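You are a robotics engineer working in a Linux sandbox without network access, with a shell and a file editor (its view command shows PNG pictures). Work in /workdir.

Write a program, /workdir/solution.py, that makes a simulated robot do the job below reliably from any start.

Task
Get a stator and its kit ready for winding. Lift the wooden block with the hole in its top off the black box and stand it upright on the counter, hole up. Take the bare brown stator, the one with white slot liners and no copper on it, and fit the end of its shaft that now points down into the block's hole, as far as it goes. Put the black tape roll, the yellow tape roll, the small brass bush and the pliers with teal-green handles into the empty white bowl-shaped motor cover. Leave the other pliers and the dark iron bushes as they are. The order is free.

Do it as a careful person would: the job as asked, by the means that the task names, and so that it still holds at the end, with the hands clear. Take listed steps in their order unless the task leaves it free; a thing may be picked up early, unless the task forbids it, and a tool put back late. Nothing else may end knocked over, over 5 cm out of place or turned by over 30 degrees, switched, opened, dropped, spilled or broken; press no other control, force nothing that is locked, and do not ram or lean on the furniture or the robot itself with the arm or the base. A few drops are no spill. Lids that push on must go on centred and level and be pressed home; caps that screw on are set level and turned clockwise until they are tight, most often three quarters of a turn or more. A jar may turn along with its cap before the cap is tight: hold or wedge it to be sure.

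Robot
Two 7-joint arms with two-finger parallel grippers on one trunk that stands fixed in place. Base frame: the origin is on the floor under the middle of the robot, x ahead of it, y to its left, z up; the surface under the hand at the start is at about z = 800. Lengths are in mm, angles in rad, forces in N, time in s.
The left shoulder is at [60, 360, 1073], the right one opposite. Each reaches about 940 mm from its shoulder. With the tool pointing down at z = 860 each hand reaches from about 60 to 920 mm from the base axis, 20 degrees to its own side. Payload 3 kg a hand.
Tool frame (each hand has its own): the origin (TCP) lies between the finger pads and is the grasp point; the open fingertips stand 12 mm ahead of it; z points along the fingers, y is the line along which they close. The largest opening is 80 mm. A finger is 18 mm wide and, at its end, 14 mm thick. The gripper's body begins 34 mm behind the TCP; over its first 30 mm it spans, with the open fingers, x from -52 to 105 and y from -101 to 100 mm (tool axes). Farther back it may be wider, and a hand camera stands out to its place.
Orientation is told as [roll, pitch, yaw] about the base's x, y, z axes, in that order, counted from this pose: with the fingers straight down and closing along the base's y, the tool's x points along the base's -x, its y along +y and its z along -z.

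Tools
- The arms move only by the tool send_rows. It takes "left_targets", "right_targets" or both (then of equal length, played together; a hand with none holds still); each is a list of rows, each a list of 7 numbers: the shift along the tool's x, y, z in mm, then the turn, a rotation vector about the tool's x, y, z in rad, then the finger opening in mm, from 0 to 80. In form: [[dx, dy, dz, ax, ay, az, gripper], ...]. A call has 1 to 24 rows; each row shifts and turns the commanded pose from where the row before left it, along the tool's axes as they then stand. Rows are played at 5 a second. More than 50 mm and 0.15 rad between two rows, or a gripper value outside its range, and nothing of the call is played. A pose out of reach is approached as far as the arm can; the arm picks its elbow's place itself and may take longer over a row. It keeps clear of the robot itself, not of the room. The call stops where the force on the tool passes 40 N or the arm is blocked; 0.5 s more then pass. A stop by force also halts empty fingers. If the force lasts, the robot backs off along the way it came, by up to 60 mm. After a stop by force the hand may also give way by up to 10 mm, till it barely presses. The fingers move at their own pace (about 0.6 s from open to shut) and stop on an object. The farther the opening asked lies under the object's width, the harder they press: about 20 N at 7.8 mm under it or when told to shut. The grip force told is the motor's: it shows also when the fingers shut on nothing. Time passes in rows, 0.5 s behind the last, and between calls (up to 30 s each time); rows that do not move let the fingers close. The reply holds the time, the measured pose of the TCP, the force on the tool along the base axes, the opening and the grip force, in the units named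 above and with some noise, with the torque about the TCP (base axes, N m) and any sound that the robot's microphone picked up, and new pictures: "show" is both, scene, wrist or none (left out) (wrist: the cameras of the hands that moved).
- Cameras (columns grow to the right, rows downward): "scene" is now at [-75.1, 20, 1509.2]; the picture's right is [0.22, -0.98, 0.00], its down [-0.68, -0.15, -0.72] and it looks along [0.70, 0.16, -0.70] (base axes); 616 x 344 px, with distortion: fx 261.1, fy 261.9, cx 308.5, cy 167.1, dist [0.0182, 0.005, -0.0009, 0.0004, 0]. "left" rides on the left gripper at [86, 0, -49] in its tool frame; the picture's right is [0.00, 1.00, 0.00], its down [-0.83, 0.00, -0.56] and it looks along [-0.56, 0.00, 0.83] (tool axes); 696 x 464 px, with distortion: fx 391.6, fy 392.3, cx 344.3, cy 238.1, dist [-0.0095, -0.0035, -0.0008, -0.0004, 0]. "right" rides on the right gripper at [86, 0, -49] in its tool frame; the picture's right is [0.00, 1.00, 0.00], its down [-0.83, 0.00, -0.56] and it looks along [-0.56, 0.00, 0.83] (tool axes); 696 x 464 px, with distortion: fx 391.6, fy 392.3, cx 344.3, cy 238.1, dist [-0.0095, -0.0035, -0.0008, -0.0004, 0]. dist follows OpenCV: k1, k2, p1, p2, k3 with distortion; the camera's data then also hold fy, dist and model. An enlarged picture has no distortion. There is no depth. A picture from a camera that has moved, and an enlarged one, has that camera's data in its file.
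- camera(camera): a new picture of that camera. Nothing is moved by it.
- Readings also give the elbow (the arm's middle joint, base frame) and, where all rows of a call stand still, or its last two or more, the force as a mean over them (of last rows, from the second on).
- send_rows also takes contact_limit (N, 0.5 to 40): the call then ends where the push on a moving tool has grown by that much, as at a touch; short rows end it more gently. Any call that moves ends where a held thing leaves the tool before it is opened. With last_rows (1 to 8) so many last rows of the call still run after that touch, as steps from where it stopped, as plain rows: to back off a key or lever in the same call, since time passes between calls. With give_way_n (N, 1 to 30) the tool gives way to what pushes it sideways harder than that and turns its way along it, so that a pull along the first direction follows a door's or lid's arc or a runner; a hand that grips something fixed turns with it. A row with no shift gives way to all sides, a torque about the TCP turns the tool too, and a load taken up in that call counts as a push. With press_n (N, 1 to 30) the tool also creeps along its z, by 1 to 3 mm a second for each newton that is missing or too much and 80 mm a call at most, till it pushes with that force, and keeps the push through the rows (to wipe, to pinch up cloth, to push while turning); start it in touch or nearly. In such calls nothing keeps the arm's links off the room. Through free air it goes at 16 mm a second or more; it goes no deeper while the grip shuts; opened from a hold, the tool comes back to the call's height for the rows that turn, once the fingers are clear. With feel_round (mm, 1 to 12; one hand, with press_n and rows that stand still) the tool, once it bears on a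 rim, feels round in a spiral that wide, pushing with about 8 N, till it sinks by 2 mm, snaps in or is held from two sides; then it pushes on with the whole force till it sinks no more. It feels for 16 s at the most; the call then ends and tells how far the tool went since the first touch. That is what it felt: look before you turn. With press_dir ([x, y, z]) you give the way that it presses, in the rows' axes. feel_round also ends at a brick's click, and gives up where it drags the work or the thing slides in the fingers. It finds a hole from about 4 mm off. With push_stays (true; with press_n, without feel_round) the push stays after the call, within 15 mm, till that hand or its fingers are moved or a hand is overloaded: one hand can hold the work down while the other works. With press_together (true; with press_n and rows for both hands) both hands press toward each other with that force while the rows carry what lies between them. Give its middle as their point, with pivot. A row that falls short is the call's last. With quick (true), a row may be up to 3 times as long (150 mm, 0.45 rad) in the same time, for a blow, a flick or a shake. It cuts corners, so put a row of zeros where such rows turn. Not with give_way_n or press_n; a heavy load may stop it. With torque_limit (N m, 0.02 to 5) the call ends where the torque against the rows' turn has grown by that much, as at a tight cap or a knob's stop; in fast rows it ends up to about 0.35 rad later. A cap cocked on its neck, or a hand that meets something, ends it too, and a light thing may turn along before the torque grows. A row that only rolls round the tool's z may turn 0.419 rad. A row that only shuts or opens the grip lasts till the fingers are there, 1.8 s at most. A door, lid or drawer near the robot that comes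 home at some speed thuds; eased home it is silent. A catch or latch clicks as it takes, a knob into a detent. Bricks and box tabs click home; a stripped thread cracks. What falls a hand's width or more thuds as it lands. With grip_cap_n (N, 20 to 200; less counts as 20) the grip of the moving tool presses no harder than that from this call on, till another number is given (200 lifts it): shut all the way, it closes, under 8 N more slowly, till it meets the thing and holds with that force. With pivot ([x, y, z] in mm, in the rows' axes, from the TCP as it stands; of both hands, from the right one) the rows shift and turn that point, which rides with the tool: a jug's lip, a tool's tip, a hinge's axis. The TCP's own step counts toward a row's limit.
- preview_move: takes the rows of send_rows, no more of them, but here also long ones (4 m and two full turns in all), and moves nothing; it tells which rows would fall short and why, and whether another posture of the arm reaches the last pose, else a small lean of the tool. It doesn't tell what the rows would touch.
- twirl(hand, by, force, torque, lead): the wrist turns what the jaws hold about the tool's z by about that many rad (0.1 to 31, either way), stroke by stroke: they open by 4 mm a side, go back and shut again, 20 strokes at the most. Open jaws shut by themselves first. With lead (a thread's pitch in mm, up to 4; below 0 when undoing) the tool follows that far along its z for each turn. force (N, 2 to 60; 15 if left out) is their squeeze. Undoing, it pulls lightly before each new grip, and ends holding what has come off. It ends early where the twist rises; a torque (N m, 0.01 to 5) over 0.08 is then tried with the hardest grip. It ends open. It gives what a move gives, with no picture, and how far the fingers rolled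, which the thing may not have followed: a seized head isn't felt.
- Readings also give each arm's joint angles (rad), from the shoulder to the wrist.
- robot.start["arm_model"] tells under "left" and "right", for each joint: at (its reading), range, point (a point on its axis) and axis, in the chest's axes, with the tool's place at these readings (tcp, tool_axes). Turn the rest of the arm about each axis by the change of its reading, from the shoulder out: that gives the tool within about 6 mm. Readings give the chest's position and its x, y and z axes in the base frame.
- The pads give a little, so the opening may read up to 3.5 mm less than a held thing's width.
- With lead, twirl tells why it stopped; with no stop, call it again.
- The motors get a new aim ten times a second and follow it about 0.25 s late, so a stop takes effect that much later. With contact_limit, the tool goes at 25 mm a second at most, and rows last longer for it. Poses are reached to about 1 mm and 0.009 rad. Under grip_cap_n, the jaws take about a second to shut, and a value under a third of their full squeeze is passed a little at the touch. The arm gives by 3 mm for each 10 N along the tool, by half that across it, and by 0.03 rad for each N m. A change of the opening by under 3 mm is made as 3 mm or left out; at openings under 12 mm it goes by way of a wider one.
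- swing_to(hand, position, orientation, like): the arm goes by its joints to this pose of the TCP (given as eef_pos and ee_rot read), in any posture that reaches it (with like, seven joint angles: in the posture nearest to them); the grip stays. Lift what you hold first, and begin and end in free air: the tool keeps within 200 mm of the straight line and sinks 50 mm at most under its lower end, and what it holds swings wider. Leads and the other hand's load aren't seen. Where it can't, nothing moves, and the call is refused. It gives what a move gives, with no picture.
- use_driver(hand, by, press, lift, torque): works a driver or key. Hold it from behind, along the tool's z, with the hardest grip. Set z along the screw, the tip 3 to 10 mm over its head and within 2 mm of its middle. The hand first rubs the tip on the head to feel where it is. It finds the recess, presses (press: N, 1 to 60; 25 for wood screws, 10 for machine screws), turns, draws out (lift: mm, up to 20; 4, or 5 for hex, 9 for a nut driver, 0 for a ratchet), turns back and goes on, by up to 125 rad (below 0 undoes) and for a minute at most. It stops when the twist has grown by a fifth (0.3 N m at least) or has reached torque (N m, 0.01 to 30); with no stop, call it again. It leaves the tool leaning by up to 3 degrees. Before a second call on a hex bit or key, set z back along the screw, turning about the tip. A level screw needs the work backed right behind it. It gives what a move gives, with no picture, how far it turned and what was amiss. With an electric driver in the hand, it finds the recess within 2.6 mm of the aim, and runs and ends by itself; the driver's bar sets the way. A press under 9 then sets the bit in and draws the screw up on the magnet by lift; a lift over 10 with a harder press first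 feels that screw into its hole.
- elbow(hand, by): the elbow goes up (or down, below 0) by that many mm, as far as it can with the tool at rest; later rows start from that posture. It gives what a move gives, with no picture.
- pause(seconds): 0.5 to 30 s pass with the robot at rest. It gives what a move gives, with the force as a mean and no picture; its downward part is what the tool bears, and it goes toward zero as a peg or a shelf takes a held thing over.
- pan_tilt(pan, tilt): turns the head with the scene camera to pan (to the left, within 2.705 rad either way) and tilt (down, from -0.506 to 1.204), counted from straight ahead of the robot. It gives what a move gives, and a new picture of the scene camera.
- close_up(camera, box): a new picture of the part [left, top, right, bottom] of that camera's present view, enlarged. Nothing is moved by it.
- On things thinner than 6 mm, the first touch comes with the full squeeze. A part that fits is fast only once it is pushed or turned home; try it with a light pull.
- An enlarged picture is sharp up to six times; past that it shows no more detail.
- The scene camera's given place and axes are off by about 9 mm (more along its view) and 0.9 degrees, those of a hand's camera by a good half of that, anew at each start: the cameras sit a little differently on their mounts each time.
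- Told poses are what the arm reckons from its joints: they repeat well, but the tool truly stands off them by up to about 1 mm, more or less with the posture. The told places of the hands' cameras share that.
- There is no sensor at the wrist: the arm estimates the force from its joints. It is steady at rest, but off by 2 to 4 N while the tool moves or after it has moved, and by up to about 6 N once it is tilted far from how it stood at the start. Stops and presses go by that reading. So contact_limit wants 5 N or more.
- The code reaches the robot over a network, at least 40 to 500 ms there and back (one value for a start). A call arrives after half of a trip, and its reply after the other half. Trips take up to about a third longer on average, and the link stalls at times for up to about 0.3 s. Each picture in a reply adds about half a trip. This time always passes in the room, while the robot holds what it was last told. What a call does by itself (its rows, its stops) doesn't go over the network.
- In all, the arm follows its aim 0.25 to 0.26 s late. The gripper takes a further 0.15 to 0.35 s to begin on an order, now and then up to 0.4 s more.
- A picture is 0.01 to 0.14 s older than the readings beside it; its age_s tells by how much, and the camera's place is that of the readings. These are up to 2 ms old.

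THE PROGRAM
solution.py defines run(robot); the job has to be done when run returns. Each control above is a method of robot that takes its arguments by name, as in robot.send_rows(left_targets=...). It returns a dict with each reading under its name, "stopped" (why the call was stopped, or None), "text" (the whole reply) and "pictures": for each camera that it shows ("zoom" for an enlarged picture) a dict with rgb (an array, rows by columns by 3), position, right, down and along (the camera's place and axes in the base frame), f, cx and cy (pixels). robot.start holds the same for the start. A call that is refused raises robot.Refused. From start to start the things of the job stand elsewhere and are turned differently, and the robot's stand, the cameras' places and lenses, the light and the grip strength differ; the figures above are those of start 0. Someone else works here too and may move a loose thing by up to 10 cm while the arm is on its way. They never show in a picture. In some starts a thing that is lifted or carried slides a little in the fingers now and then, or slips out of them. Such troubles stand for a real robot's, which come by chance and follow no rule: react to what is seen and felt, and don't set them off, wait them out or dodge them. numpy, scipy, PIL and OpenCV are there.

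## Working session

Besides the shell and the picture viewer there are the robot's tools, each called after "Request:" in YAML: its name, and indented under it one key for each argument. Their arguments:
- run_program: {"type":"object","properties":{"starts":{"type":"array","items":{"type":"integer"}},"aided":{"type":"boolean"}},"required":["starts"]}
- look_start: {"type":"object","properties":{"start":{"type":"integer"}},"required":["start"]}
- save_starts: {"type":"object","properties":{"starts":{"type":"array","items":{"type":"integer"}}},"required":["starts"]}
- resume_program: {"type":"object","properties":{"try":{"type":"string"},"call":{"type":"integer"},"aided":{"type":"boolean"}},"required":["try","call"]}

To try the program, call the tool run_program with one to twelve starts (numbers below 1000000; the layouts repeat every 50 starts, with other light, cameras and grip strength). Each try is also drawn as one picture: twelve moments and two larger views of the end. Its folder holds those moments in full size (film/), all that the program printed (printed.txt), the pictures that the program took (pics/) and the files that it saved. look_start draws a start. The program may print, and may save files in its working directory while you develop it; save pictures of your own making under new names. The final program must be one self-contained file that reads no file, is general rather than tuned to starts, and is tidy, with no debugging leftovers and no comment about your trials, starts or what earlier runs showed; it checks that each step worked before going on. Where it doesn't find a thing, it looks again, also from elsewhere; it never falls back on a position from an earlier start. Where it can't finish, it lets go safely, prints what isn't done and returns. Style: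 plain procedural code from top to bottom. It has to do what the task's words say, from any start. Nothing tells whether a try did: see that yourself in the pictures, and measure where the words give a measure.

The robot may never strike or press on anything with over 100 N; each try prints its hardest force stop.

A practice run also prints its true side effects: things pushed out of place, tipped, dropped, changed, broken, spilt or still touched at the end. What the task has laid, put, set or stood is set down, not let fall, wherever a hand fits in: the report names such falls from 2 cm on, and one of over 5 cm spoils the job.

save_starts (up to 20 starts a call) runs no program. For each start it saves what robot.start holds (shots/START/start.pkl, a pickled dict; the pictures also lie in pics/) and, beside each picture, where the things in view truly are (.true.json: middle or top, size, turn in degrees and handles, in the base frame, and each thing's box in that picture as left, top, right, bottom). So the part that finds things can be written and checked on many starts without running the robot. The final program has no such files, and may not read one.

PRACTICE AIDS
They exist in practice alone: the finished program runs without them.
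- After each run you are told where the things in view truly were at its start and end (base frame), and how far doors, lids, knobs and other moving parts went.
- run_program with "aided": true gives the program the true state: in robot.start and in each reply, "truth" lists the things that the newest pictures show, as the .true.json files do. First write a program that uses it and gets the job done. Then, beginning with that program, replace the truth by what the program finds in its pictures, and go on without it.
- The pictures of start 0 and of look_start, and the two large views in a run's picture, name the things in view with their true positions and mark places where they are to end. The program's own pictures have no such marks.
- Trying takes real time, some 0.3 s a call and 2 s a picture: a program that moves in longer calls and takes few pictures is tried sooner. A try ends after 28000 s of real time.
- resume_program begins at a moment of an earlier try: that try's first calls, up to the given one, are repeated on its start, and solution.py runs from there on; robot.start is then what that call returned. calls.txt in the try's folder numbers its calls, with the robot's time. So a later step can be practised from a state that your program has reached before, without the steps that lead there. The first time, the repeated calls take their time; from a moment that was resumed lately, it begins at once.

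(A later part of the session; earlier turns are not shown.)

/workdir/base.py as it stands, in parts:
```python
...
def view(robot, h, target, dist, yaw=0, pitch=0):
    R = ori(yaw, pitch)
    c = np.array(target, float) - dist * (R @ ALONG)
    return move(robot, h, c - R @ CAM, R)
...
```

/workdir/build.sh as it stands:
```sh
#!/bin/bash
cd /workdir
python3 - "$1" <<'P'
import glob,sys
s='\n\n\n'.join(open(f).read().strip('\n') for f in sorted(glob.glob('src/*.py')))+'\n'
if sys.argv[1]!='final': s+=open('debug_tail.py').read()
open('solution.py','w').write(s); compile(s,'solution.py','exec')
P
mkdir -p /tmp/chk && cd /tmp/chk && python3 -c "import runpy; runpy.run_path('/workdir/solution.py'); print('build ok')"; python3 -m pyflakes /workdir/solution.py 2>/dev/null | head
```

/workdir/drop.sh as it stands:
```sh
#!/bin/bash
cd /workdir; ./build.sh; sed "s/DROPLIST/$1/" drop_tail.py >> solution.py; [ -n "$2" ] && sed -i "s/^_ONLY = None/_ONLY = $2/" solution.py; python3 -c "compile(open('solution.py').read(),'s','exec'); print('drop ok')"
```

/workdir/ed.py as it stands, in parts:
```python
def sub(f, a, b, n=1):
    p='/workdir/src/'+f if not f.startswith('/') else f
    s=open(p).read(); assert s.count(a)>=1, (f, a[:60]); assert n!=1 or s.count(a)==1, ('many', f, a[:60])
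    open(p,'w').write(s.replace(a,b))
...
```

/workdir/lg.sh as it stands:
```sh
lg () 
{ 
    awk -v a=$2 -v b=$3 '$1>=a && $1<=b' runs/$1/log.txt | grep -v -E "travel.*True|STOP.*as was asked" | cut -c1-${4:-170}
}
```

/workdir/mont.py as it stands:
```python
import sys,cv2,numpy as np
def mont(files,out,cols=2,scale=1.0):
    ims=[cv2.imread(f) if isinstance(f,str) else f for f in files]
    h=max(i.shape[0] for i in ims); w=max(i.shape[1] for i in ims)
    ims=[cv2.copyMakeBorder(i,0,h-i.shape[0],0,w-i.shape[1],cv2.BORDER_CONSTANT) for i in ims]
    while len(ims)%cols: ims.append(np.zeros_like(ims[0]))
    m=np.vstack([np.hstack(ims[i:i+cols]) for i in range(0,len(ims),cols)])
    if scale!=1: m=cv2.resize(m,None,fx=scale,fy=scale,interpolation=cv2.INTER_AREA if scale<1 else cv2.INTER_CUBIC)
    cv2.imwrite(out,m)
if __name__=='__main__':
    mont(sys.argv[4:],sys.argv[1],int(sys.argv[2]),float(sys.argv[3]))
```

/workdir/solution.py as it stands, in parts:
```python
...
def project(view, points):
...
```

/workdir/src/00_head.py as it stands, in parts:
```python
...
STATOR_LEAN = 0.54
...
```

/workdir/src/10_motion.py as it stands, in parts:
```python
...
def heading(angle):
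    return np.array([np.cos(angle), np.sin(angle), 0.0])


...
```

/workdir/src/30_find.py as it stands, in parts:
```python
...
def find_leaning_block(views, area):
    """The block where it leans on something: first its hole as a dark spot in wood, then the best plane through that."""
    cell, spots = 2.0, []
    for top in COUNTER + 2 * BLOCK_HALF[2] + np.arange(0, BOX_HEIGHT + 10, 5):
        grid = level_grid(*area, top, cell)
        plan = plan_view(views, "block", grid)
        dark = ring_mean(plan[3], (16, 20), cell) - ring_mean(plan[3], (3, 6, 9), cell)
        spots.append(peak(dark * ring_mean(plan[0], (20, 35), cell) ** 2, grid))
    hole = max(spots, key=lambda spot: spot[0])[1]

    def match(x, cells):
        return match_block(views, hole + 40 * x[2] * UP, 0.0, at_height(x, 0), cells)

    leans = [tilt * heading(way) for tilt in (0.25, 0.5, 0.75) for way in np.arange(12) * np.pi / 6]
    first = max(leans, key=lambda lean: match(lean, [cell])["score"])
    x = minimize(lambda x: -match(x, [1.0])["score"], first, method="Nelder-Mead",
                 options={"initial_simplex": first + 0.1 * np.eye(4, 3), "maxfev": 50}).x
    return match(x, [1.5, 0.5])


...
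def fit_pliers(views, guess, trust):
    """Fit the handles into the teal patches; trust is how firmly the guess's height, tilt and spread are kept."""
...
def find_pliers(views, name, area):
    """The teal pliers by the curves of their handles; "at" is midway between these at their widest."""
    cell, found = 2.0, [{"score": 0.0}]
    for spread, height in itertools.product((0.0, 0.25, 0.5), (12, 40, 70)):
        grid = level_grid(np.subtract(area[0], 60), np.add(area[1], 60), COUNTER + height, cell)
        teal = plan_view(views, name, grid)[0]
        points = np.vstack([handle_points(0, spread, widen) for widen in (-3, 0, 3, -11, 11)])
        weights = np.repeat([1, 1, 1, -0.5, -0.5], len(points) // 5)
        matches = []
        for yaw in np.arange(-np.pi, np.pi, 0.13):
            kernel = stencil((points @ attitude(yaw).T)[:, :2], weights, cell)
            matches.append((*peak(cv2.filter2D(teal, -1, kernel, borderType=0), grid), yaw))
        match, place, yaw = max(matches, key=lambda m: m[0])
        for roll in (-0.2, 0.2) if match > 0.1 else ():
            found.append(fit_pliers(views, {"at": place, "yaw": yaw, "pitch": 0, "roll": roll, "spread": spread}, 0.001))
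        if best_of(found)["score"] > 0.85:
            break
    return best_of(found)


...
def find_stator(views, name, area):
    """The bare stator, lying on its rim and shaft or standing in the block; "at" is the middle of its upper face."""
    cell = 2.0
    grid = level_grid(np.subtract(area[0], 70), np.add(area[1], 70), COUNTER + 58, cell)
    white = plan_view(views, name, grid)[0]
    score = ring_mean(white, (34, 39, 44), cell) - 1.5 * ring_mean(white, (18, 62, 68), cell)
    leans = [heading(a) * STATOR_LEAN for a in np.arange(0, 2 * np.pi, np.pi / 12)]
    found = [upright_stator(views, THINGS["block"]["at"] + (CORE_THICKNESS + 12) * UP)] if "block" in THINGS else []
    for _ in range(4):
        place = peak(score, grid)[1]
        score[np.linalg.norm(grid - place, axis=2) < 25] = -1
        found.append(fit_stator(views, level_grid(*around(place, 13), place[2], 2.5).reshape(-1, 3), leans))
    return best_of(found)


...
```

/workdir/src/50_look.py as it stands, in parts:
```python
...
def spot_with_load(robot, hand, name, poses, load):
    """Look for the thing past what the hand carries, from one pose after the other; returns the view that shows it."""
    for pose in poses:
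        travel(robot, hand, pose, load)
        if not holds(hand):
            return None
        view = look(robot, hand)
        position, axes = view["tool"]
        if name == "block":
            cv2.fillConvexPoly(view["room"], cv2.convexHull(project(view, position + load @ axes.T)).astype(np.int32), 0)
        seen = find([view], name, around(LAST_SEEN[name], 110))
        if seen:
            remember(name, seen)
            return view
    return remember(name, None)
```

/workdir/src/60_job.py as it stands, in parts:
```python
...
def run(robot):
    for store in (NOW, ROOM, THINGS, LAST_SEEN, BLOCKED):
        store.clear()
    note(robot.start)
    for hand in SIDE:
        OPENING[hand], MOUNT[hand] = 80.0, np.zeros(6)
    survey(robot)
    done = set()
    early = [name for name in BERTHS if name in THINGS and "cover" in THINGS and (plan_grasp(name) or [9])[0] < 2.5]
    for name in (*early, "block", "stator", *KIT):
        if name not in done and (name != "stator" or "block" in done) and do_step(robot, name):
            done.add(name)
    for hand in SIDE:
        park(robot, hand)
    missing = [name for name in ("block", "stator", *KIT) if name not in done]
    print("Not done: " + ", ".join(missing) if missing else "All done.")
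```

```bash
cd /workdir && source lg.sh; grep -n -E "DROP|stator" runs/021_start58/log.txt | cut -c1-220 | head -40; cat runs/021_start58/printed.txt | tail; cat dev.py; cat debug_tail.py
```

```text
21:44 upright_stator [[view1,view2,view3,view4,view5,view6,view7,view8,view9,view10,view11,view12,view13],[810.5,-230.5,987.5]] -> {score=0.01 at=[806.3,-221.8,990.2] axis=[0.03,-0.00,1.00]} TRUE [592.0, 90.0, 866.0] -82
22:44 find [[view1,view13],stator] -> {score=0.28 at=[592.6,96.9,854.4] axis=[-0.01,-0.52,0.86]} TRUE [592.0, 90.0, 866.0] -82.0 31
42:93 DROP yellow tape 8 TRUE [739.0, 163.0, 809.0] -71.0 0
96:171 DROP black tape 20 TRUE [775.0, 193.0, 812.0] -167.0 0
147:247 DROP bush 15 TRUE [735.0, 38.0, 807.0] 15.0 0
191:328   SLID wooden stator stand [-1.57,-35.4,40.1] [25.0,-66.9,57.2] -89.0 32 [689.0,-198.0,874.0]
192:329 DROP block 10 TRUE [689.0, -198.0, 874.0] -89.0 32
193:331   SLID wooden stator stand [25.0,-66.9,57.2] [28.1,-73.3,42.4] -90.0 31 [689.0,-198.0,874.0]
196:333   FREE wooden stator stand [702.0,-198.0,873.0] -91.0 30
216:372   FREE wooden stator stand [643.0,-193.0,850.0] -91.0 0
220:374 plan_grasp [stator] -> [0.00,right,1.57,0.00,0] 
222:377 find_again [view49,stator] -> {score=0.38 at=[593.2,93.4,857.3] axis=[-0.01,-0.51,0.86]} TRUE [592.0, 90.0, 866.0] -82.0 31
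224:382 find_again [view50,stator] -> {score=0.37 at=[593.0,94.6,857.0] axis=[-0.00,-0.51,0.86]} TRUE [592.0, 90.0, 866.0] -82.0 31
228:391 take [stator] -> right 
230:397   SLID bare stator [-1.03,0.57,44.6] [-20.4,35.1,174.0] -137.0 1 [613.0,22.0,873.0]
231:399 DROP stator 10 TRUE [613.0, 22.0, 872.0] -138.0 0
234:402   FREE bare stator [613.0,22.0,872.0] -138.0 0
236:404 seat_stator [] -> False 
240:412 upright_stator [[view51,view52,view53],[644.4,-194.0,932.5]] -> {score=0.00 at=[655.6,-203.3,936.8] axis=[-0.01,-0.01,1.00]} TRUE [613.0, 22.0, 872.0] -138.0 0
241:412 find [[view51,view53],stator] -> None TRUE [613.0, 22.0, 872.0] -138.0 0
254:453 upright_stator [[view54,view55,view56,view57,view58,view59,view60,view61,view62,view63,view64,view65],[644.4,-194.0,932.5]] -> {score=0.00 at=[634.2,-202.7,938.1] axis=[-0.04,-0.05,1.00]} TRUE [613.0, 22.0, 872.0
255:453 find [[view54,view65],stator] -> None TRUE [613.0, 22.0, 872.0] -138.0 0
256:453 seat_stator [] -> False 
269:485 DROP pliers 11 TRUE [687.0, 306.0, 806.0] -31.0 0
The yellow tape slipped out of the fingers.
The black tape slipped out of the fingers.
The bush slipped out of the fingers.
The block slipped out of the fingers.
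The stator slipped out of the fingers.
The pliers slipped out of the fingers.
Not done: stator
import pickle,glob,os,time,sys
for f in sorted(glob.glob('/workdir/src/*.py')): exec(compile(open(f).read(),f,'exec'))
from mont import mont
np.set_printoptions(precision=2,suppress=True,linewidth=200)
STARTS=[0,3,5,8,20,21,37,39]
def load(s,run='008',recal=False):
    D=pickle.load(open(f'runs/{run}_start{s}/views.pkl','rb'))
    V=[make_view(d['hand'],d['pic'],d['pose'],80) for d in D]
    f=f'v/mount_{run}_{s}.pkl'
    if os.path.exists(f) and not recal: MOUNT.update(pickle.load(open(f,'rb')))
    else:
        MOUNT.update(left=np.zeros(6),right=np.zeros(6)); calibrate(V); pickle.dump(dict(MOUNT),open(f,'wb'))
    T={}
    for d in D:
        for t in d['truth']: T[t['name']]=np.array(t.get('centre',t.get('top')))
    return V,T
def lv(f,h):
    d=pickle.load(open(f,'rb')); NOW.update(d['S']); v=make_view(h,d['pic'],tool_pose(h),NOW[h+'_finger_gap']); add_layers(v); return v
def rv(run,n,layers=True):
    d=pickle.load(open(f'runs/{run}/view{n:03d}.pkl','rb'))
    if os.path.exists(f'runs/{run}/mount.pkl'): MOUNT.update(pickle.load(open(f'runs/{run}/mount.pkl','rb')))
    v=dict(d['view']); v['rgb']=cv2.imdecode(d['jpg'],cv2.IMREAD_COLOR); v['truth']=d['truth']
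    if layers: add_layers(v)
    return v
def show(run,ns,out,cols=3,scale=0.7):
    fs=[]
    for n in ns:
        v=rv(run,n,False); im=np.ascontiguousarray(v['rgb'][...,::-1]); cv2.putText(im,str(n),(5,25),0,0.9,(0,255,255),2); f=f'v/_t{n}.png'; cv2.imwrite(f,im); fs.append(f)
    mont(fs,out,cols,scale)
    for f in fs: os.remove(f)

def add_layers(v):
    v['log']=np.log(cv2.GaussianBlur(v['rgb'].astype(np.float32), (0, 0), 0.7) + 8); v['room']=past_fingers(v)


# DEBUG
import pickle as _pk, time as _tm
_LOG = open('log.txt', 'w'); _N = [0]
_TN = {'black tape': 'insulating tape roll', 'yellow tape': 'yellow tape roll', 'bush': 'brass shaft bush', 'cover': 'spare cover', 'block': 'wooden stator stand', 'stator': 'bare stator', 'pliers': 'teal nose pliers'}
def _f(x):
    if isinstance(x, dict): return '{' + ' '.join(f'{k}={_f(v)}' for k, v in x.items()) + '}' if 'rgb' not in x else 'view%s' % x.get('n')
    if isinstance(x, np.ndarray) and x.shape == (3, 3): return 'rpy' + _f(Rotation.from_matrix(x @ FINGERS_DOWN).as_euler('xyz'))
    if isinstance(x, np.ndarray) and x.size > 9: return 'arr'
    if isinstance(x, (np.ndarray, list, tuple)): return '[' + ','.join(_f(v) for v in x) + ']'
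    if isinstance(x, (float, np.floating)): return '%.2f' % x if abs(x) < 4 else '%.1f' % x
    return str(x) if isinstance(x, (str, int, bool, np.bool_, type(None))) else ''
def _log(*a): print('%.0f' % NOW.get('time_s', 0), *a, file=_LOG, flush=True)
def _truth(name):
    for t in NOW.get('truth') or []:
        if t['name'] == _TN.get(name): return 'TRUE %s %s %s' % (t.get('centre', t.get('top')), t.get('yaw'), t.get('tilt'))
    return ''
_WAS = {}; _HELD = {}
def _watch(r):
    for t in r.get('truth') or []:
        if 'centre' not in t or 'handle' in t['name'] or 'wound' in t['name'] or 'iron' in t['name']: continue
        n = t['name']; c = np.array(t['centre'], float); h = _HELD.get(n)
        if h and OPENING[h] > 0: _HELD.pop(n); _WAS.pop(n, None); h = None; _log('  FREE', n, _f(c), t.get('yaw'), t.get('tilt'))
        key = (in_hand(h, c) if h else c)
        if n in _WAS and np.linalg.norm(key - _WAS[n]) < (2.5 if h else 4): continue
        if n in _WAS: _log('  SLID' if h else '  MOVED', n, _f(_WAS[n]), _f(key), t.get('yaw'), t.get('tilt'), _f(c) if h else '')
        _WAS[n] = key
def _wrap(n):
    g = globals()[n]
    def w(*a, **k):
        r = g(*a, **k); extra = ''
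        if n == 'look':
            _N[0] += 1; r['n'] = _N[0]
            _pk.dump({'view': {q: r[q] for q in ('hand', 'tool', 'opening', 'eye', 'axes', 'focal', 'centre', 'dist')}, 'jpg': cv2.imencode('.png', r['rgb'])[1], 'truth': NOW.get('truth')}, open('view%03d.pkl' % _N[0], 'wb')); return r
        if n == 'calibrate': _pk.dump(dict(MOUNT), open('mount.pkl', 'wb')); extra = _f(MOUNT)
        if n == 'map_room': _pk.dump(({q: v for q, v in ROOM.items() if q != 'grid'}, dict(THINGS)), open('room.pkl', 'wb'))
        if n == 'move':
            if r: _log('  STOP', a[1], r[:90], _f(tool_pose(a[1])[0]), NOW[a[1] + '_contact_force'])
            return r
        if n == 'note':
            s = [l for l in r.get('text', '').split('\n') if 'sound' in l or 'heard' in l]
            if s: _log('  SOUND', s)
            _watch(r)
            return r
        if n in ('feel_to', 'set_fingers', 'travel'): extra = _f(tool_pose(a[1])[0]) + ' F' + _f(NOW[a[1] + '_contact_force']) + ' gap %.1f' % NOW[a[1] + '_finger_gap']
        if n in ('find', 'find_again'): extra = _truth(a[1])
        if n == 'take' and r: _HELD[_TN[a[1]]] = r; _WAS.pop(_TN[a[1]], None); _watch(NOW)
        if n in ('find', 'calibrate', 'map_room') and len(a[0]) > 2: a = ([a[0][0], a[0][-1]],) + a[1:]
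        if n == 'upright_stator': extra = _truth('stator')
        _log(n, _f([x for x in a if x is not a[0] or not hasattr(x, 'send_rows')][:2 if n in ('find', 'travel', 'find_again', 'plan_berth') else 1 if n == 'grip_flat' else 4]), '->', _f(r), extra)
        return r
    globals()[n] = w
for _n in 'look calibrate map_room move note feel_to set_fingers travel find find_again lies_in_cover upright_stator plan_grasp plan_berth plan_stand take put_away stand_block seat_stator'.split(): _wrap(_n)
_run = run
_ONLY = None
if _ONLY:
    _do = do_step
    def do_step(robot, name): return name in _ONLY and _do(robot, name)
def run(robot):
    _run(robot)
    if 'cover' in LAST_SEEN: look_at(robot, 'right', LAST_SEEN['cover'] + [-90, -110, 0], 0.0, 0.4); park(robot, 'right')
    _log('cpu', _tm.process_time())
```

```bash
cd /workdir && python3 - <<'P'
from ed import *
sub('30_find.py','''    """The bare stator, lying on its rim and shaft or standing in the block; "at" is the middle of its upper face."""''','''    """The bare stator, on the counter or in the block; "at" is the middle of its upper face."""''')
sub('30_find.py','''    leans = [heading(a) * STATOR_LEAN for a in np.arange(0, 2 * np.pi, np.pi / 12)]''','''    leans = [heading(a) * STATOR_LEAN for a in np.arange(0, 2 * np.pi, np.pi / 12)] + [np.zeros(3)]''')
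sub('60_job.py','''print("Not done: " + ''','''print("Not done, or not seen to be done: " + ''')
P
awk 'length>120 {print FILENAME": "FNR": "length}' src/*.py; ./drop.sh "['stator']" "['block','stator']"
```

```text
src/30_find.py: 144: 121
src/30_find.py: 235: 121
src/50_look.py: 105: 121
build ok
drop ok
```

Request:
run_program:
  starts: [58,59,61,62]
  aided: true

```text
start 58: the program ran to its end; ended at 179 s after 82 calls; force stops 0; side effects: none; picture: runs/022_start58/film.png
truly, at the start (base frame, mm): wooden stator stand middle [810.0, -230.0, 905.0], turned -90.0 degrees; bare stator middle [592.0, 90.0, 866.0], turned -82.0 degrees; stator stand hole top [810.0, -230.0, 924.0], turned -90.0 degrees; insulating tape roll middle [707.0, 331.0, 809.0], turned -90.0 degrees; spare cover top [840.0, 70.0, 807.0], turned -90.0 degrees; yellow tape roll middle [690.0, 210.0, 809.0], turned -90.0 degrees; brass shaft bush middle [636.0, -68.0, 807.0], turned 81.0 degrees; teal nose pliers middle [650.0, 365.0, 808.0], turned -5.0 degrees; yellow screwdriver middle [635.0, 273.0, 812.0], turned 85.0 degrees; teal nose pliers handle middle [633.0, 388.0, 816.0], turned to 1.0 degrees (shut 0.0, open 34.0); red nose pliers middle [655.0, 395.0, 805.0], turned -15.0 degrees; red nose pliers handle middle [646.0, 419.0, 805.0], turned to 2.0 degrees (shut 0.0, open 34.0); gold fan motor shaft middle [835.0, 302.0, 879.0], turned to 0.0 degrees (shut 0.0, open 360.0)
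truly, at the end (base frame, mm): wooden stator stand middle [636.0, -221.0, 850.0], turned -90.0 degrees; bare stator middle [636.0, -220.0, 931.0], turned 171.0 degrees; stator stand hole top [636.0, -221.0, 869.0], turned -90.0 degrees; insulating tape roll middle [707.0, 331.0, 809.0], turned -90.0 degrees; spare cover top [840.0, 70.0, 807.0], turned -90.0 degrees; yellow tape roll middle [690.0, 210.0, 809.0], turned -90.0 degrees; brass shaft bush middle [636.0, -68.0, 807.0], turned 81.0 degrees; teal nose pliers middle [650.0, 365.0, 808.0], turned -5.0 degrees; bottle cap middle [647.0, 647.0, 1093.0], turned -30.0 degrees
truly, parts that move: teal nose pliers handle turns from 0 (shut) to 34 (open) degrees: 1 at the start, 1 to 1 on the way, 1 at the end; red nose pliers handle turns from 0 (shut) to 34 (open) degrees: 2 at the start, 2 to 2 on the way, 2 at the end; gold fan motor shaft turns from 0 (shut) to 360 (open) degrees: 0 at the start, 0 to 0 on the way, 0 at the end; brown fan motor shaft turns from 0 (shut) to 360 (open) degrees: 0 at the start, 0 to 0 on the way, 0 at the end; slate fan motor shaft turns from 0 (shut) to 360 (open) degrees: 0 at the start, 0 to 0 on the way, 0 at the end; tool drawer slides from 0 (shut) to 300 (open) mm: 0 at the start, 0 to 0 on the way, 0 at the end; capacitor drawer slides from 0 (shut) to 300 (open) mm: 0 at the start, 0 to 0 on the way, 0 at the end
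The stator slipped out of the fingers.
Not done, or not seen to be done: yellow tape, black tape, bush, pliers

start 59: the program ran to its end; ended at 195 s after 84 calls; force stops 0; side effects: none; picture: runs/022_start59/film.png
truly, at the start (base frame, mm): wooden stator stand middle [660.0, -230.0, 905.0], turned -90.0 degrees; bare stator middle [442.0, 90.0, 866.0], turned -82.0 degrees; stator stand hole top [660.0, -230.0, 924.0], turned -90.0 degrees; insulating tape roll middle [557.0, 331.0, 809.0], turned -90.0 degrees; spare cover top [690.0, 70.0, 807.0], turned -90.0 degrees; yellow tape roll middle [540.0, 210.0, 809.0], turned -90.0 degrees; brass shaft bush middle [583.0, 155.0, 807.0], turned -147.0 degrees; teal nose pliers middle [500.0, 365.0, 808.0], turned -5.0 degrees; brown fan motor shaft middle [849.0, -135.0, 895.0], turned to 0.0 degrees (shut 0.0, open 360.0); bottle cap middle [497.0, 647.0, 1093.0], turned -30.0 degrees; black ballast box middle [660.0, -230.0, 827.0], turned -90.0 degrees; slate fan motor shaft middle [668.0, 505.0, 920.0], turned to 0.0 degrees (shut 0.0, open 360.0); gold fan motor shaft middle [685.0, 302.0, 879.0], turned to 0.0 degrees (shut 0.0, open 360.0); brown fan motor middle [849.0, -135.0, 842.0], turned -90.0 degrees; spare motor cover middle [690.0, 70.0, 833.0], turned -90.0 degrees; gold fan motor middle [685.0, 302.0, 833.0], turned -70.0 degrees
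truly, at the end (base frame, mm): wooden stator stand middle [499.0, -228.0, 850.0], turned -90.0 degrees; bare stator middle [500.0, -227.0, 931.0], turned -176.0 degrees; stator stand hole top [499.0, -228.0, 869.0], turned -90.0 degrees; insulating tape roll middle [557.0, 331.0, 809.0], turned -90.0 degrees; spare cover top [690.0, 70.0, 807.0], turned -90.0 degrees; yellow tape roll middle [540.0, 210.0, 809.0], turned -90.0 degrees; brass shaft bush middle [583.0, 155.0, 807.0], turned -147.0 degrees; teal nose pliers middle [500.0, 365.0, 808.0], turned -5.0 degrees; bottle cap middle [497.0, 647.0, 1093.0], turned -30.0 degrees; water bottle middle [497.0, 647.0, 949.0], turned -30.0 degrees; slate fan motor shaft middle [668.0, 505.0, 920.0], turned to 0.0 degrees (shut 0.0, open 360.0); teal nose pliers handle middle [483.0, 388.0, 816.0], turned to 1.0 degrees (shut 0.0, open 34.0); pink combination pliers middle [478.0, 506.0, 807.0], turned -19.0 degrees; red nose pliers middle [505.0, 395.0, 805.0], turned -15.0 degrees; red nose pliers handle middle [496.0, 419.0, 805.0], turned to 2.0 degrees (shut 0.0, open 34.0)
truly, parts that move: brown fan motor shaft turns from 0 (shut) to 360 (open) degrees: 0 at the start, 0 to 0 on the way, 0 at the end; slate fan motor shaft turns from 0 (shut) to 360 (open) degrees: 0 at the start, 0 to 0 on the way, 0 at the end; gold fan motor shaft turns from 0 (shut) to 360 (open) degrees: 0 at the start, 0 to 0 on the way, 0 at the end; teal nose pliers handle turns from 0 (shut) to 34 (open) degrees: 1 at the start, 1 to 1 on the way, 1 at the end; red nose pliers handle turns from 0 (shut) to 34 (open) degrees: 2 at the start, 2 to 2 on the way, 2 at the end; tool drawer slides from 0 (shut) to 300 (open) mm: 0 at the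 start, 0 to 0 on the way, 0 at the end; capacitor drawer slides from 0 (shut) to 300 (open) mm: 0 at the start, 0 to 0 on the way, 0 at the end
The stator slipped out of the fingers.
Not done, or not seen to be done: yellow tape, black tape, bush, pliers

start 61: the program ran to its end; ended at 189 s after 83 calls; force stops 0; side effects: none; picture: runs/022_start61/film.png
truly, at the start (base frame, mm): wooden stator stand middle [560.0, -230.0, 905.0], turned -90.0 degrees; bare stator middle [342.0, 90.0, 866.0], turned -82.0 degrees; stator stand hole top [560.0, -230.0, 924.0], turned -90.0 degrees; insulating tape roll middle [457.0, 331.0, 809.0], turned -90.0 degrees; spare cover top [590.0, 70.0, 807.0], turned -90.0 degrees; yellow tape roll middle [476.0, 79.0, 809.0], turned 153.0 degrees; brass shaft bush middle [485.0, -82.0, 807.0], turned -117.0 degrees; teal nose pliers middle [400.0, 365.0, 808.0], turned -5.0 degrees; gold fan motor shaft middle [585.0, 302.0, 879.0], turned to 0.0 degrees (shut 0.0, open 360.0); gold fan motor middle [585.0, 302.0, 833.0], turned -70.0 degrees; spare motor cover middle [590.0, 70.0, 833.0], turned -90.0 degrees; yellow screwdriver middle [385.0, 273.0, 812.0], turned 85.0 degrees; wound stator middle [756.0, 151.0, 879.0], turned -80.0 degrees; threading wire middle [643.0, 179.0, 805.0], turned -90.0 degrees; slate fan motor shaft middle [568.0, 505.0, 920.0], turned to 0.0 degrees (shut 0.0, open 360.0); teal nose pliers handle middle [383.0, 388.0, 816.0], turned to 1.0 degrees (shut 0.0, open 34.0)
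truly, at the end (base frame, mm): wooden stator stand middle [381.0, -247.0, 850.0], turned 180.0 degrees; bare stator middle [381.0, -247.0, 931.0], turned 147.0 degrees; stator stand hole top [381.0, -247.0, 869.0], turned 180.0 degrees; insulating tape roll middle [457.0, 331.0, 809.0], turned -90.0 degrees; spare cover top [590.0, 70.0, 807.0], turned -90.0 degrees; yellow tape roll middle [476.0, 79.0, 809.0], turned 153.0 degrees; brass shaft bush middle [485.0, -82.0, 807.0], turned -117.0 degrees; teal nose pliers middle [400.0, 365.0, 808.0], turned -5.0 degrees; slate fan motor shaft middle [568.0, 505.0, 920.0], turned to 0.0 degrees (shut 0.0, open 360.0); water bottle middle [397.0, 647.0, 949.0], turned -30.0 degrees; gold fan motor shaft middle [585.0, 302.0, 879.0], turned to 0.0 degrees (shut 0.0, open 360.0); teal nose pliers handle middle [383.0, 388.0, 816.0], turned to 1.0 degrees (shut 0.0, open 34.0); red nose pliers handle middle [396.0, 419.0, 805.0], turned to 2.0 degrees (shut 0.0, open 34.0); red nose pliers middle [405.0, 395.0, 805.0], turned -15.0 degrees; pink combination pliers middle [378.0, 506.0, 807.0], turned -19.0 degrees; pink combination pliers handle middle [367.0, 539.0, 807.0], turned to 5.0 degrees (shut 0.0, open 34.0)
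truly, parts that move: gold fan motor shaft turns from 0 (shut) to 360 (open) degrees: 0 at the start, 0 to 0 on the way, 0 at the end; slate fan motor shaft turns from 0 (shut) to 360 (open) degrees: 0 at the start, 0 to 0 on the way, 0 at the end; teal nose pliers handle turns from 0 (shut) to 34 (open) degrees: 1 at the start, 1 to 1 on the way, 1 at the end; brown fan motor shaft turns from 0 (shut) to 360 (open) degrees: 0 at the start, 0 to 0 on the way, 0 at the end; red nose pliers handle turns from 0 (shut) to 34 (open) degrees: 2 at the start, 2 to 2 on the way, 2 at the end; pink combination pliers handle turns from 0 (shut) to 34 (open) degrees: 5 at the start, 5 to 5 on the way, 5 at the end; tool drawer slides from 0 (shut) to 300 (open) mm: 0 at the start, 0 to 0 on the way, 0 at the end; capacitor drawer slides from 0 (shut) to 300 (open) mm: 0 at the start, 0 to 0 on the way, 0 at the end
The stator slipped out of the fingers.
Not done, or not seen to be done: yellow tape, black tape, bush, pliers

start 62: the program ran to its end; ended at 182 s after 83 calls; force stops 0; side effects: none; picture: runs/022_start62/film.png
truly, at the start (base frame, mm): wooden stator stand middle [610.0, -180.0, 905.0], turned -90.0 degrees; bare stator middle [392.0, 140.0, 866.0], turned -82.0 degrees; stator stand hole top [610.0, -180.0, 924.0], turned -90.0 degrees; insulating tape roll middle [507.0, 381.0, 809.0], turned -90.0 degrees; spare cover top [640.0, 120.0, 807.0], turned -90.0 degrees; yellow tape roll middle [490.0, 260.0, 809.0], turned -90.0 degrees; brass shaft bush middle [515.0, 195.0, 807.0], turned 88.0 degrees; teal nose pliers middle [450.0, 415.0, 808.0], turned -5.0 degrees; brown fan motor shaft middle [799.0, -85.0, 895.0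], turned to 0.0 degrees (shut 0.0, open 360.0); black ballast box middle [610.0, -180.0, 827.0], turned -90.0 degrees; brown fan motor middle [799.0, -85.0, 842.0], turned -90.0 degrees; gold fan motor shaft middle [635.0, 352.0, 879.0], turned to 0.0 degrees (shut 0.0, open 360.0); spare motor cover middle [640.0, 120.0, 833.0], turned -90.0 degrees; yellow screwdriver middle [435.0, 323.0, 812.0], turned 85.0 degrees; bottle cap middle [447.0, 697.0, 1093.0], turned -30.0 degrees
truly, at the end (base frame, mm): wooden stator stand middle [452.0, -166.0, 850.0], turned -91.0 degrees; bare stator middle [453.0, -166.0, 931.0], turned 147.0 degrees; stator stand hole top [452.0, -166.0, 869.0], turned -91.0 degrees; insulating tape roll middle [507.0, 381.0, 809.0], turned -90.0 degrees; spare cover top [640.0, 120.0, 807.0], turned -90.0 degrees; yellow tape roll middle [490.0, 260.0, 809.0], turned -90.0 degrees; brass shaft bush middle [515.0, 195.0, 807.0], turned 88.0 degrees; teal nose pliers middle [450.0, 415.0, 808.0], turned -5.0 degrees; bottle cap middle [447.0, 697.0, 1093.0], turned -30.0 degrees; slate fan motor shaft middle [618.0, 555.0, 920.0], turned to 0.0 degrees (shut 0.0, open 360.0); water bottle middle [447.0, 697.0, 949.0], turned -30.0 degrees; teal nose pliers handle middle [433.0, 438.0, 816.0], turned to 1.0 degrees (shut 0.0, open 34.0); red nose pliers middle [455.0, 445.0, 805.0], turned -15.0 degrees; gold fan motor shaft middle [635.0, 352.0, 879.0], turned to 0.0 degrees (shut 0.0, open 360.0); red nose pliers handle middle [446.0, 469.0, 805.0], turned to 2.0 degrees (shut 0.0, open 34.0); yellow screwdriver middle [435.0, 323.0, 812.0], turned 85.0 degrees
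truly, parts that move: brown fan motor shaft turns from 0 (shut) to 360 (open) degrees: 0 at the start, 0 to 0 on the way, 0 at the end; gold fan motor shaft turns from 0 (shut) to 360 (open) degrees: 0 at the start, 0 to 0 on the way, 0 at the end; slate fan motor shaft turns from 0 (shut) to 360 (open) degrees: 0 at the start, 0 to 0 on the way, 0 at the end; teal nose pliers handle turns from 0 (shut) to 34 (open) degrees: 1 at the start, 1 to 1 on the way, 1 at the end; red nose pliers handle turns from 0 (shut) to 34 (open) degrees: 2 at the start, 2 to 2 on the way, 2 at the end; tool drawer slides from 0 (shut) to 300 (open) mm: 0 at the start, 0 to 0 on the way, 0 at the end; capacitor drawer slides from 0 (shut) to 300 (open) mm: 0 at the start, 0 to 0 on the way, 0 at the end
The stator slipped out of the fingers.
Not done, or not seen to be done: yellow tape, black tape, bush, pliers
```

```bash
cd /workdir && python3 - <<'P'
from ed import *
sub('30_find.py','''"""The block where it leans on something: first its hole as a dark spot in wood, then the best plane through that."""''','''"""The block where it leans on something: its hole as a dark spot in wood, then the best plane through that."""''')
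sub('30_find.py','''            found.append(fit_pliers(views, {"at": place, "yaw": yaw, "pitch": 0, "roll": roll, "spread": spread}, 0.001))''','''            guess = {"at": place, "yaw": yaw, "pitch": 0, "roll": roll, "spread": spread}
            found.append(fit_pliers(views, guess, 0.001))''')
sub('50_look.py','''            cv2.fillConvexPoly(view["room"], cv2.convexHull(project(view, position + load @ axes.T)).astype(np.int32), 0)''','''            outline = cv2.convexHull(project(view, position + load @ axes.T))
            cv2.fillConvexPoly(view["room"], outline.astype(np.int32), 0)''')
P
awk 'length>120 {print FILENAME": "FNR": "length}' src/*.py; cp -r src src_v5; ./build.sh final; python3 - <<'P'
import ast,re
s=open('/workdir/solution.py').read()
t=ast.parse(s)
names=[n.name for n in t.body if isinstance(n,ast.FunctionDef)]
for n in t.body:
    if isinstance(n,ast.Assign):
        for x in ast.walk(n.targets[0]):
            if isinstance(x,ast.Name): names.append(x.id)
print([n for n in names if len(re.findall(r'\b'+n+r'\b',s))<2])
P
./build.sh; df -h /workdir | tail -1
```

```text
build ok
['run']
build ok
/dev/vda        252G  6.0G   76G   8% /
```

Request:
run_program:
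  starts: [100,101,102,103,104,105,106,107,108,109,110,111]
  aided: true

```text
start 100: the program ran to its end; ended at 324 s after 159 calls; force stops 0; side effects: none; picture: runs/023_start100/film.png
truly, at the start (base frame, mm): wooden stator stand middle [610.0, -230.0, 905.0], turned -90.0 degrees; bare stator middle [392.0, 90.0, 866.0], turned -82.0 degrees; stator stand hole top [610.0, -230.0, 924.0], turned -90.0 degrees; insulating tape roll middle [507.0, 331.0, 809.0], turned -90.0 degrees; spare cover top [640.0, 70.0, 807.0], turned -90.0 degrees; yellow tape roll middle [490.0, 210.0, 809.0], turned -90.0 degrees; brass shaft bush middle [515.0, 21.0, 807.0], turned 117.0 degrees; teal nose pliers middle [450.0, 365.0, 808.0], turned -5.0 degrees; gold fan motor shaft middle [635.0, 302.0, 879.0], turned to 0.0 degrees (shut 0.0, open 360.0); slate fan motor shaft middle [618.0, 505.0, 920.0], turned to 0.0 degrees (shut 0.0, open 360.0); black ballast box middle [610.0, -230.0, 827.0], turned -90.0 degrees; bottle cap middle [447.0, 647.0, 1093.0], turned -30.0 degrees; teal nose pliers handle middle [433.0, 388.0, 816.0], turned to 1.0 degrees (shut 0.0, open 34.0); yellow screwdriver middle [435.0, 273.0, 812.0], turned 85.0 degrees; gold fan motor middle [635.0, 302.0, 833.0], turned -70.0 degrees; red nose pliers middle [455.0, 395.0, 805.0], turned -15.0 degrees
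truly, at the end (base frame, mm): wooden stator stand middle [453.0, -227.0, 850.0], turned -90.0 degrees; bare stator middle [455.0, -227.0, 931.0], turned -147.0 degrees; stator stand hole top [453.0, -227.0, 869.0], turned -90.0 degrees; insulating tape roll middle [616.0, 75.0, 828.0], turned -13.0 degrees; spare cover top [641.0, 69.0, 807.0], turned -92.0 degrees; yellow tape roll middle [672.0, 62.0, 823.0], turned 21.0 degrees; brass shaft bush middle [636.0, 32.0, 820.0], turned 6.0 degrees; teal nose pliers middle [641.0, 50.0, 850.0], turned 49.0 degrees; bottle cap middle [447.0, 647.0, 1093.0], turned -30.0 degrees; water bottle middle [447.0, 647.0, 949.0], turned -30.0 degrees; slate fan motor shaft middle [618.0, 505.0, 920.0], turned to 0.0 degrees (shut 0.0, open 360.0); red nose pliers handle middle [446.0, 419.0, 805.0], turned to 2.0 degrees (shut 0.0, open 34.0); red nose pliers middle [455.0, 395.0, 805.0], turned -15.0 degrees; pink combination pliers middle [428.0, 506.0, 807.0], turned -19.0 degrees; pink combination pliers handle middle [417.0, 539.0, 807.0], turned to 5.0 degrees (shut 0.0, open 34.0); gold fan motor shaft middle [635.0, 302.0, 879.0], turned to 0.0 degrees (shut 0.0, open 360.0)
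truly, parts that move: gold fan motor shaft turns from 0 (shut) to 360 (open) degrees: 0 at the start, 0 to 0 on the way, 0 at the end; slate fan motor shaft turns from 0 (shut) to 360 (open) degrees: 0 at the start, 0 to 0 on the way, 0 at the end; teal nose pliers handle turns from 0 (shut) to 34 (open) degrees: 1 at the start, -0 to 2.3 on the way, 2.3 at the end; brown fan motor shaft turns from 0 (shut) to 360 (open) degrees: 0 at the start, 0 to 0 on the way, 0 at the end; red nose pliers handle turns from 0 (shut) to 34 (open) degrees: 2 at the start, 2 to 2 on the way, 2 at the end; pink combination pliers handle turns from 0 (shut) to 34 (open) degrees: 5 at the start, 5 to 5 on the way, 5 at the end; capacitor drawer slides from 0 (shut) to 300 (open) mm: 0 at the start, 0 to 0 on the way, 0 at the end; bearing drawer slides from 0 (shut) to 300 (open) mm: 0 at the start, 0 to 0 on the way, 0 at the end
All done.

start 101: the program ran to its end; ended at 348 s after 173 calls; force stops 0; side effects: none; picture: runs/023_start101/film.png
truly, at the start (base frame, mm): wooden stator stand middle [660.0, -230.0, 905.0], turned -90.0 degrees; bare stator middle [442.0, 90.0, 866.0], turned -82.0 degrees; stator stand hole top [660.0, -230.0, 924.0], turned -90.0 degrees; insulating tape roll middle [557.0, 331.0, 809.0], turned -90.0 degrees; spare cover top [690.0, 70.0, 807.0], turned -90.0 degrees; yellow tape roll middle [540.0, 210.0, 809.0], turned -90.0 degrees; brass shaft bush middle [584.0, 101.0, 807.0], turned 174.0 degrees; teal nose pliers middle [500.0, 365.0, 808.0], turned -5.0 degrees; bottle cap middle [497.0, 647.0, 1093.0], turned -30.0 degrees; black ballast box middle [660.0, -230.0, 827.0], turned -90.0 degrees; gold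 fan motor shaft middle [685.0, 302.0, 879.0], turned to 0.0 degrees (shut 0.0, open 360.0); yellow screwdriver middle [485.0, 273.0, 812.0], turned 85.0 degrees; teal nose pliers handle middle [483.0, 388.0, 816.0], turned to 1.0 degrees (shut 0.0, open 34.0); slate fan motor shaft middle [668.0, 505.0, 920.0], turned to 0.0 degrees (shut 0.0, open 360.0); red nose pliers middle [505.0, 395.0, 805.0], turned -15.0 degrees; brown fan motor shaft middle [849.0, -135.0, 895.0], turned to 0.0 degrees (shut 0.0, open 360.0)
truly, at the end (base frame, mm): wooden stator stand middle [503.0, -226.0, 850.0], turned -90.0 degrees; bare stator middle [505.0, -226.0, 931.0], turned -148.0 degrees; insulating tape roll middle [711.0, 76.0, 827.0], turned -123.0 degrees; spare cover top [690.0, 70.0, 807.0], turned -90.0 degrees; yellow tape roll middle [661.0, 60.0, 823.0], turned -132.0 degrees; brass shaft bush middle [669.0, 98.0, 819.0], turned -9.0 degrees; teal nose pliers middle [676.0, 86.0, 851.0], turned -94.0 degrees; bottle cap middle [497.0, 647.0, 1093.0], turned -30.0 degrees; water bottle middle [497.0, 647.0, 949.0], turned -30.0 degrees; slate fan motor shaft middle [668.0, 505.0, 920.0], turned to 0.0 degrees (shut 0.0, open 360.0); pink combination pliers middle [478.0, 506.0, 807.0], turned -19.0 degrees; red nose pliers middle [505.0, 395.0, 805.0], turned -15.0 degrees; red nose pliers handle middle [496.0, 419.0, 805.0], turned to 2.0 degrees (shut 0.0, open 34.0)
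truly, parts that move: gold fan motor shaft turns from 0 (shut) to 360 (open) degrees: 0 at the start, 0 to 0 on the way, 0 at the end; teal nose pliers handle turns from 0 (shut) to 34 (open) degrees: 1 at the start, -0 to 1 on the way, 0.7 at the end; slate fan motor shaft turns from 0 (shut) to 360 (open) degrees: 0 at the start, 0 to 0 on the way, 0 at the end; brown fan motor shaft turns from 0 (shut) to 360 (open) degrees: 0 at the start, 0 to 0 on the way, 0 at the end; red nose pliers handle turns from 0 (shut) to 34 (open) degrees: 2 at the start, 2 to 2 on the way, 2 at the end; capacitor drawer slides from 0 (shut) to 300 (open) mm: 0 at the start, 0 to 0 on the way, 0 at the end; bearing drawer slides from 0 (shut) to 300 (open) mm: 0 at the start, 0 to 0 on the way, 0 at the end; pink combination pliers handle turns from 0 (shut) to 34 (open) degrees: 5 at the start, 5 to 5 on the way, 5 at the end
All done.

start 102: the program ran to its end; ended at 313 s after 157 calls; force stops 0; side effects: none; picture: runs/023_start102/film.png
truly, at the start (base frame, mm): wooden stator stand middle [610.0, -230.0, 905.0], turned -90.0 degrees; bare stator middle [392.0, 90.0, 866.0], turned -82.0 degrees; stator stand hole top [610.0, -230.0, 924.0], turned -90.0 degrees; insulating tape roll middle [507.0, 331.0, 809.0], turned -90.0 degrees; spare cover top [640.0, 70.0, 807.0], turned -90.0 degrees; yellow tape roll middle [527.0, 8.0, 809.0], turned 32.0 degrees; brass shaft bush middle [524.0, 157.0, 807.0], turned 163.0 degrees; teal nose pliers middle [450.0, 365.0, 808.0], turned -5.0 degrees; gold fan motor shaft middle [635.0, 302.0, 879.0], turned to 0.0 degrees (shut 0.0, open 360.0); slate fan motor shaft middle [618.0, 505.0, 920.0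], turned to 0.0 degrees (shut 0.0, open 360.0); gold fan motor middle [635.0, 302.0, 833.0], turned -70.0 degrees; bottle cap middle [447.0, 647.0, 1093.0], turned -30.0 degrees; teal nose pliers handle middle [433.0, 388.0, 816.0], turned to 1.0 degrees (shut 0.0, open 34.0); red nose pliers middle [455.0, 395.0, 805.0], turned -15.0 degrees; red nose pliers handle middle [446.0, 419.0, 805.0], turned to 2.0 degrees (shut 0.0, open 34.0); yellow screwdriver middle [435.0, 273.0, 812.0], turned 85.0 degrees
truly, at the end (base frame, mm): wooden stator stand middle [451.0, -226.0, 850.0], turned -90.0 degrees; bare stator middle [451.0, -225.0, 931.0], turned -148.0 degrees; stator stand hole top [451.0, -226.0, 869.0], turned -90.0 degrees; insulating tape roll middle [661.0, 82.0, 827.0], turned -121.0 degrees; spare cover top [640.0, 71.0, 807.0], turned -93.0 degrees; yellow tape roll middle [610.0, 60.0, 823.0], turned 49.0 degrees; brass shaft bush middle [609.0, 92.0, 820.0], turned -175.0 degrees; teal nose pliers middle [620.0, 80.0, 851.0], turned -74.0 degrees; bottle cap middle [447.0, 647.0, 1093.0], turned -30.0 degrees; water bottle middle [447.0, 647.0, 949.0], turned -30.0 degrees; slate fan motor shaft middle [618.0, 505.0, 920.0], turned to 0.0 degrees (shut 0.0, open 360.0); red nose pliers handle middle [446.0, 419.0, 805.0], turned to 2.0 degrees (shut 0.0, open 34.0); red nose pliers middle [455.0, 395.0, 805.0], turned -15.0 degrees; pink combination pliers middle [428.0, 506.0, 807.0], turned -19.0 degrees; pink combination pliers handle middle [417.0, 539.0, 807.0], turned to 5.0 degrees (shut 0.0, open 34.0); gold fan motor shaft middle [635.0, 302.0, 879.0], turned to 0.0 degrees (shut 0.0, open 360.0)
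truly, parts that move: gold fan motor shaft turns from 0 (shut) to 360 (open) degrees: 0 at the start, 0 to 0 on the way, 0 at the end; slate fan motor shaft turns from 0 (shut) to 360 (open) degrees: 0 at the start, 0 to 0 on the way, 0 at the end; teal nose pliers handle turns from 0 (shut) to 34 (open) degrees: 1 at the start, -0 to 3.2 on the way, 3.2 at the end; red nose pliers handle turns from 0 (shut) to 34 (open) degrees: 2 at the start, 2 to 2 on the way, 2 at the end; brown fan motor shaft turns from 0 (shut) to 360 (open) degrees: 0 at the start, 0 to 0 on the way, 0 at the end; pink combination pliers handle turns from 0 (shut) to 34 (open) degrees: 5 at the start, 5 to 5 on the way, 5 at the end; capacitor drawer slides from 0 (shut) to 300 (open) mm: 0 at the start, 0 to 0 on the way, 0 at the end; tool drawer slides from 0 (shut) to 300 (open) mm: 0 at the start, 0 to 0 on the way, 0 at the end
All done.

start 103: the program ran to its end; ended at 429 s after 200 calls; force stops 0; side effects: none; picture: runs/023_start103/film.png
truly, at the start (base frame, mm): wooden stator stand middle [560.0, -230.0, 905.0], turned -90.0 degrees; bare stator middle [342.0, 90.0, 866.0], turned -82.0 degrees; stator stand hole top [560.0, -230.0, 924.0], turned -90.0 degrees; insulating tape roll middle [457.0, 331.0, 809.0], turned -90.0 degrees; spare cover top [590.0, 70.0, 807.0], turned -90.0 degrees; yellow tape roll middle [474.0, 102.0, 809.0], turned 79.0 degrees; brass shaft bush middle [502.0, -95.0, 807.0], turned 39.0 degrees; teal nose pliers middle [400.0, 365.0, 808.0], turned -5.0 degrees; gold fan motor shaft middle [585.0, 302.0, 879.0], turned to 0.0 degrees (shut 0.0, open 360.0); slate fan motor shaft middle [568.0, 505.0, 920.0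], turned to 0.0 degrees (shut 0.0, open 360.0); bottle cap middle [397.0, 647.0, 1093.0], turned -30.0 degrees; gold fan motor middle [585.0, 302.0, 833.0], turned -70.0 degrees; black ballast box middle [560.0, -230.0, 827.0], turned -90.0 degrees; wound stator middle [756.0, 151.0, 879.0], turned -80.0 degrees; teal nose pliers handle middle [383.0, 388.0, 816.0], turned to 1.0 degrees (shut 0.0, open 34.0); brown fan motor shaft middle [749.0, -135.0, 895.0], turned to 0.0 degrees (shut 0.0, open 360.0)
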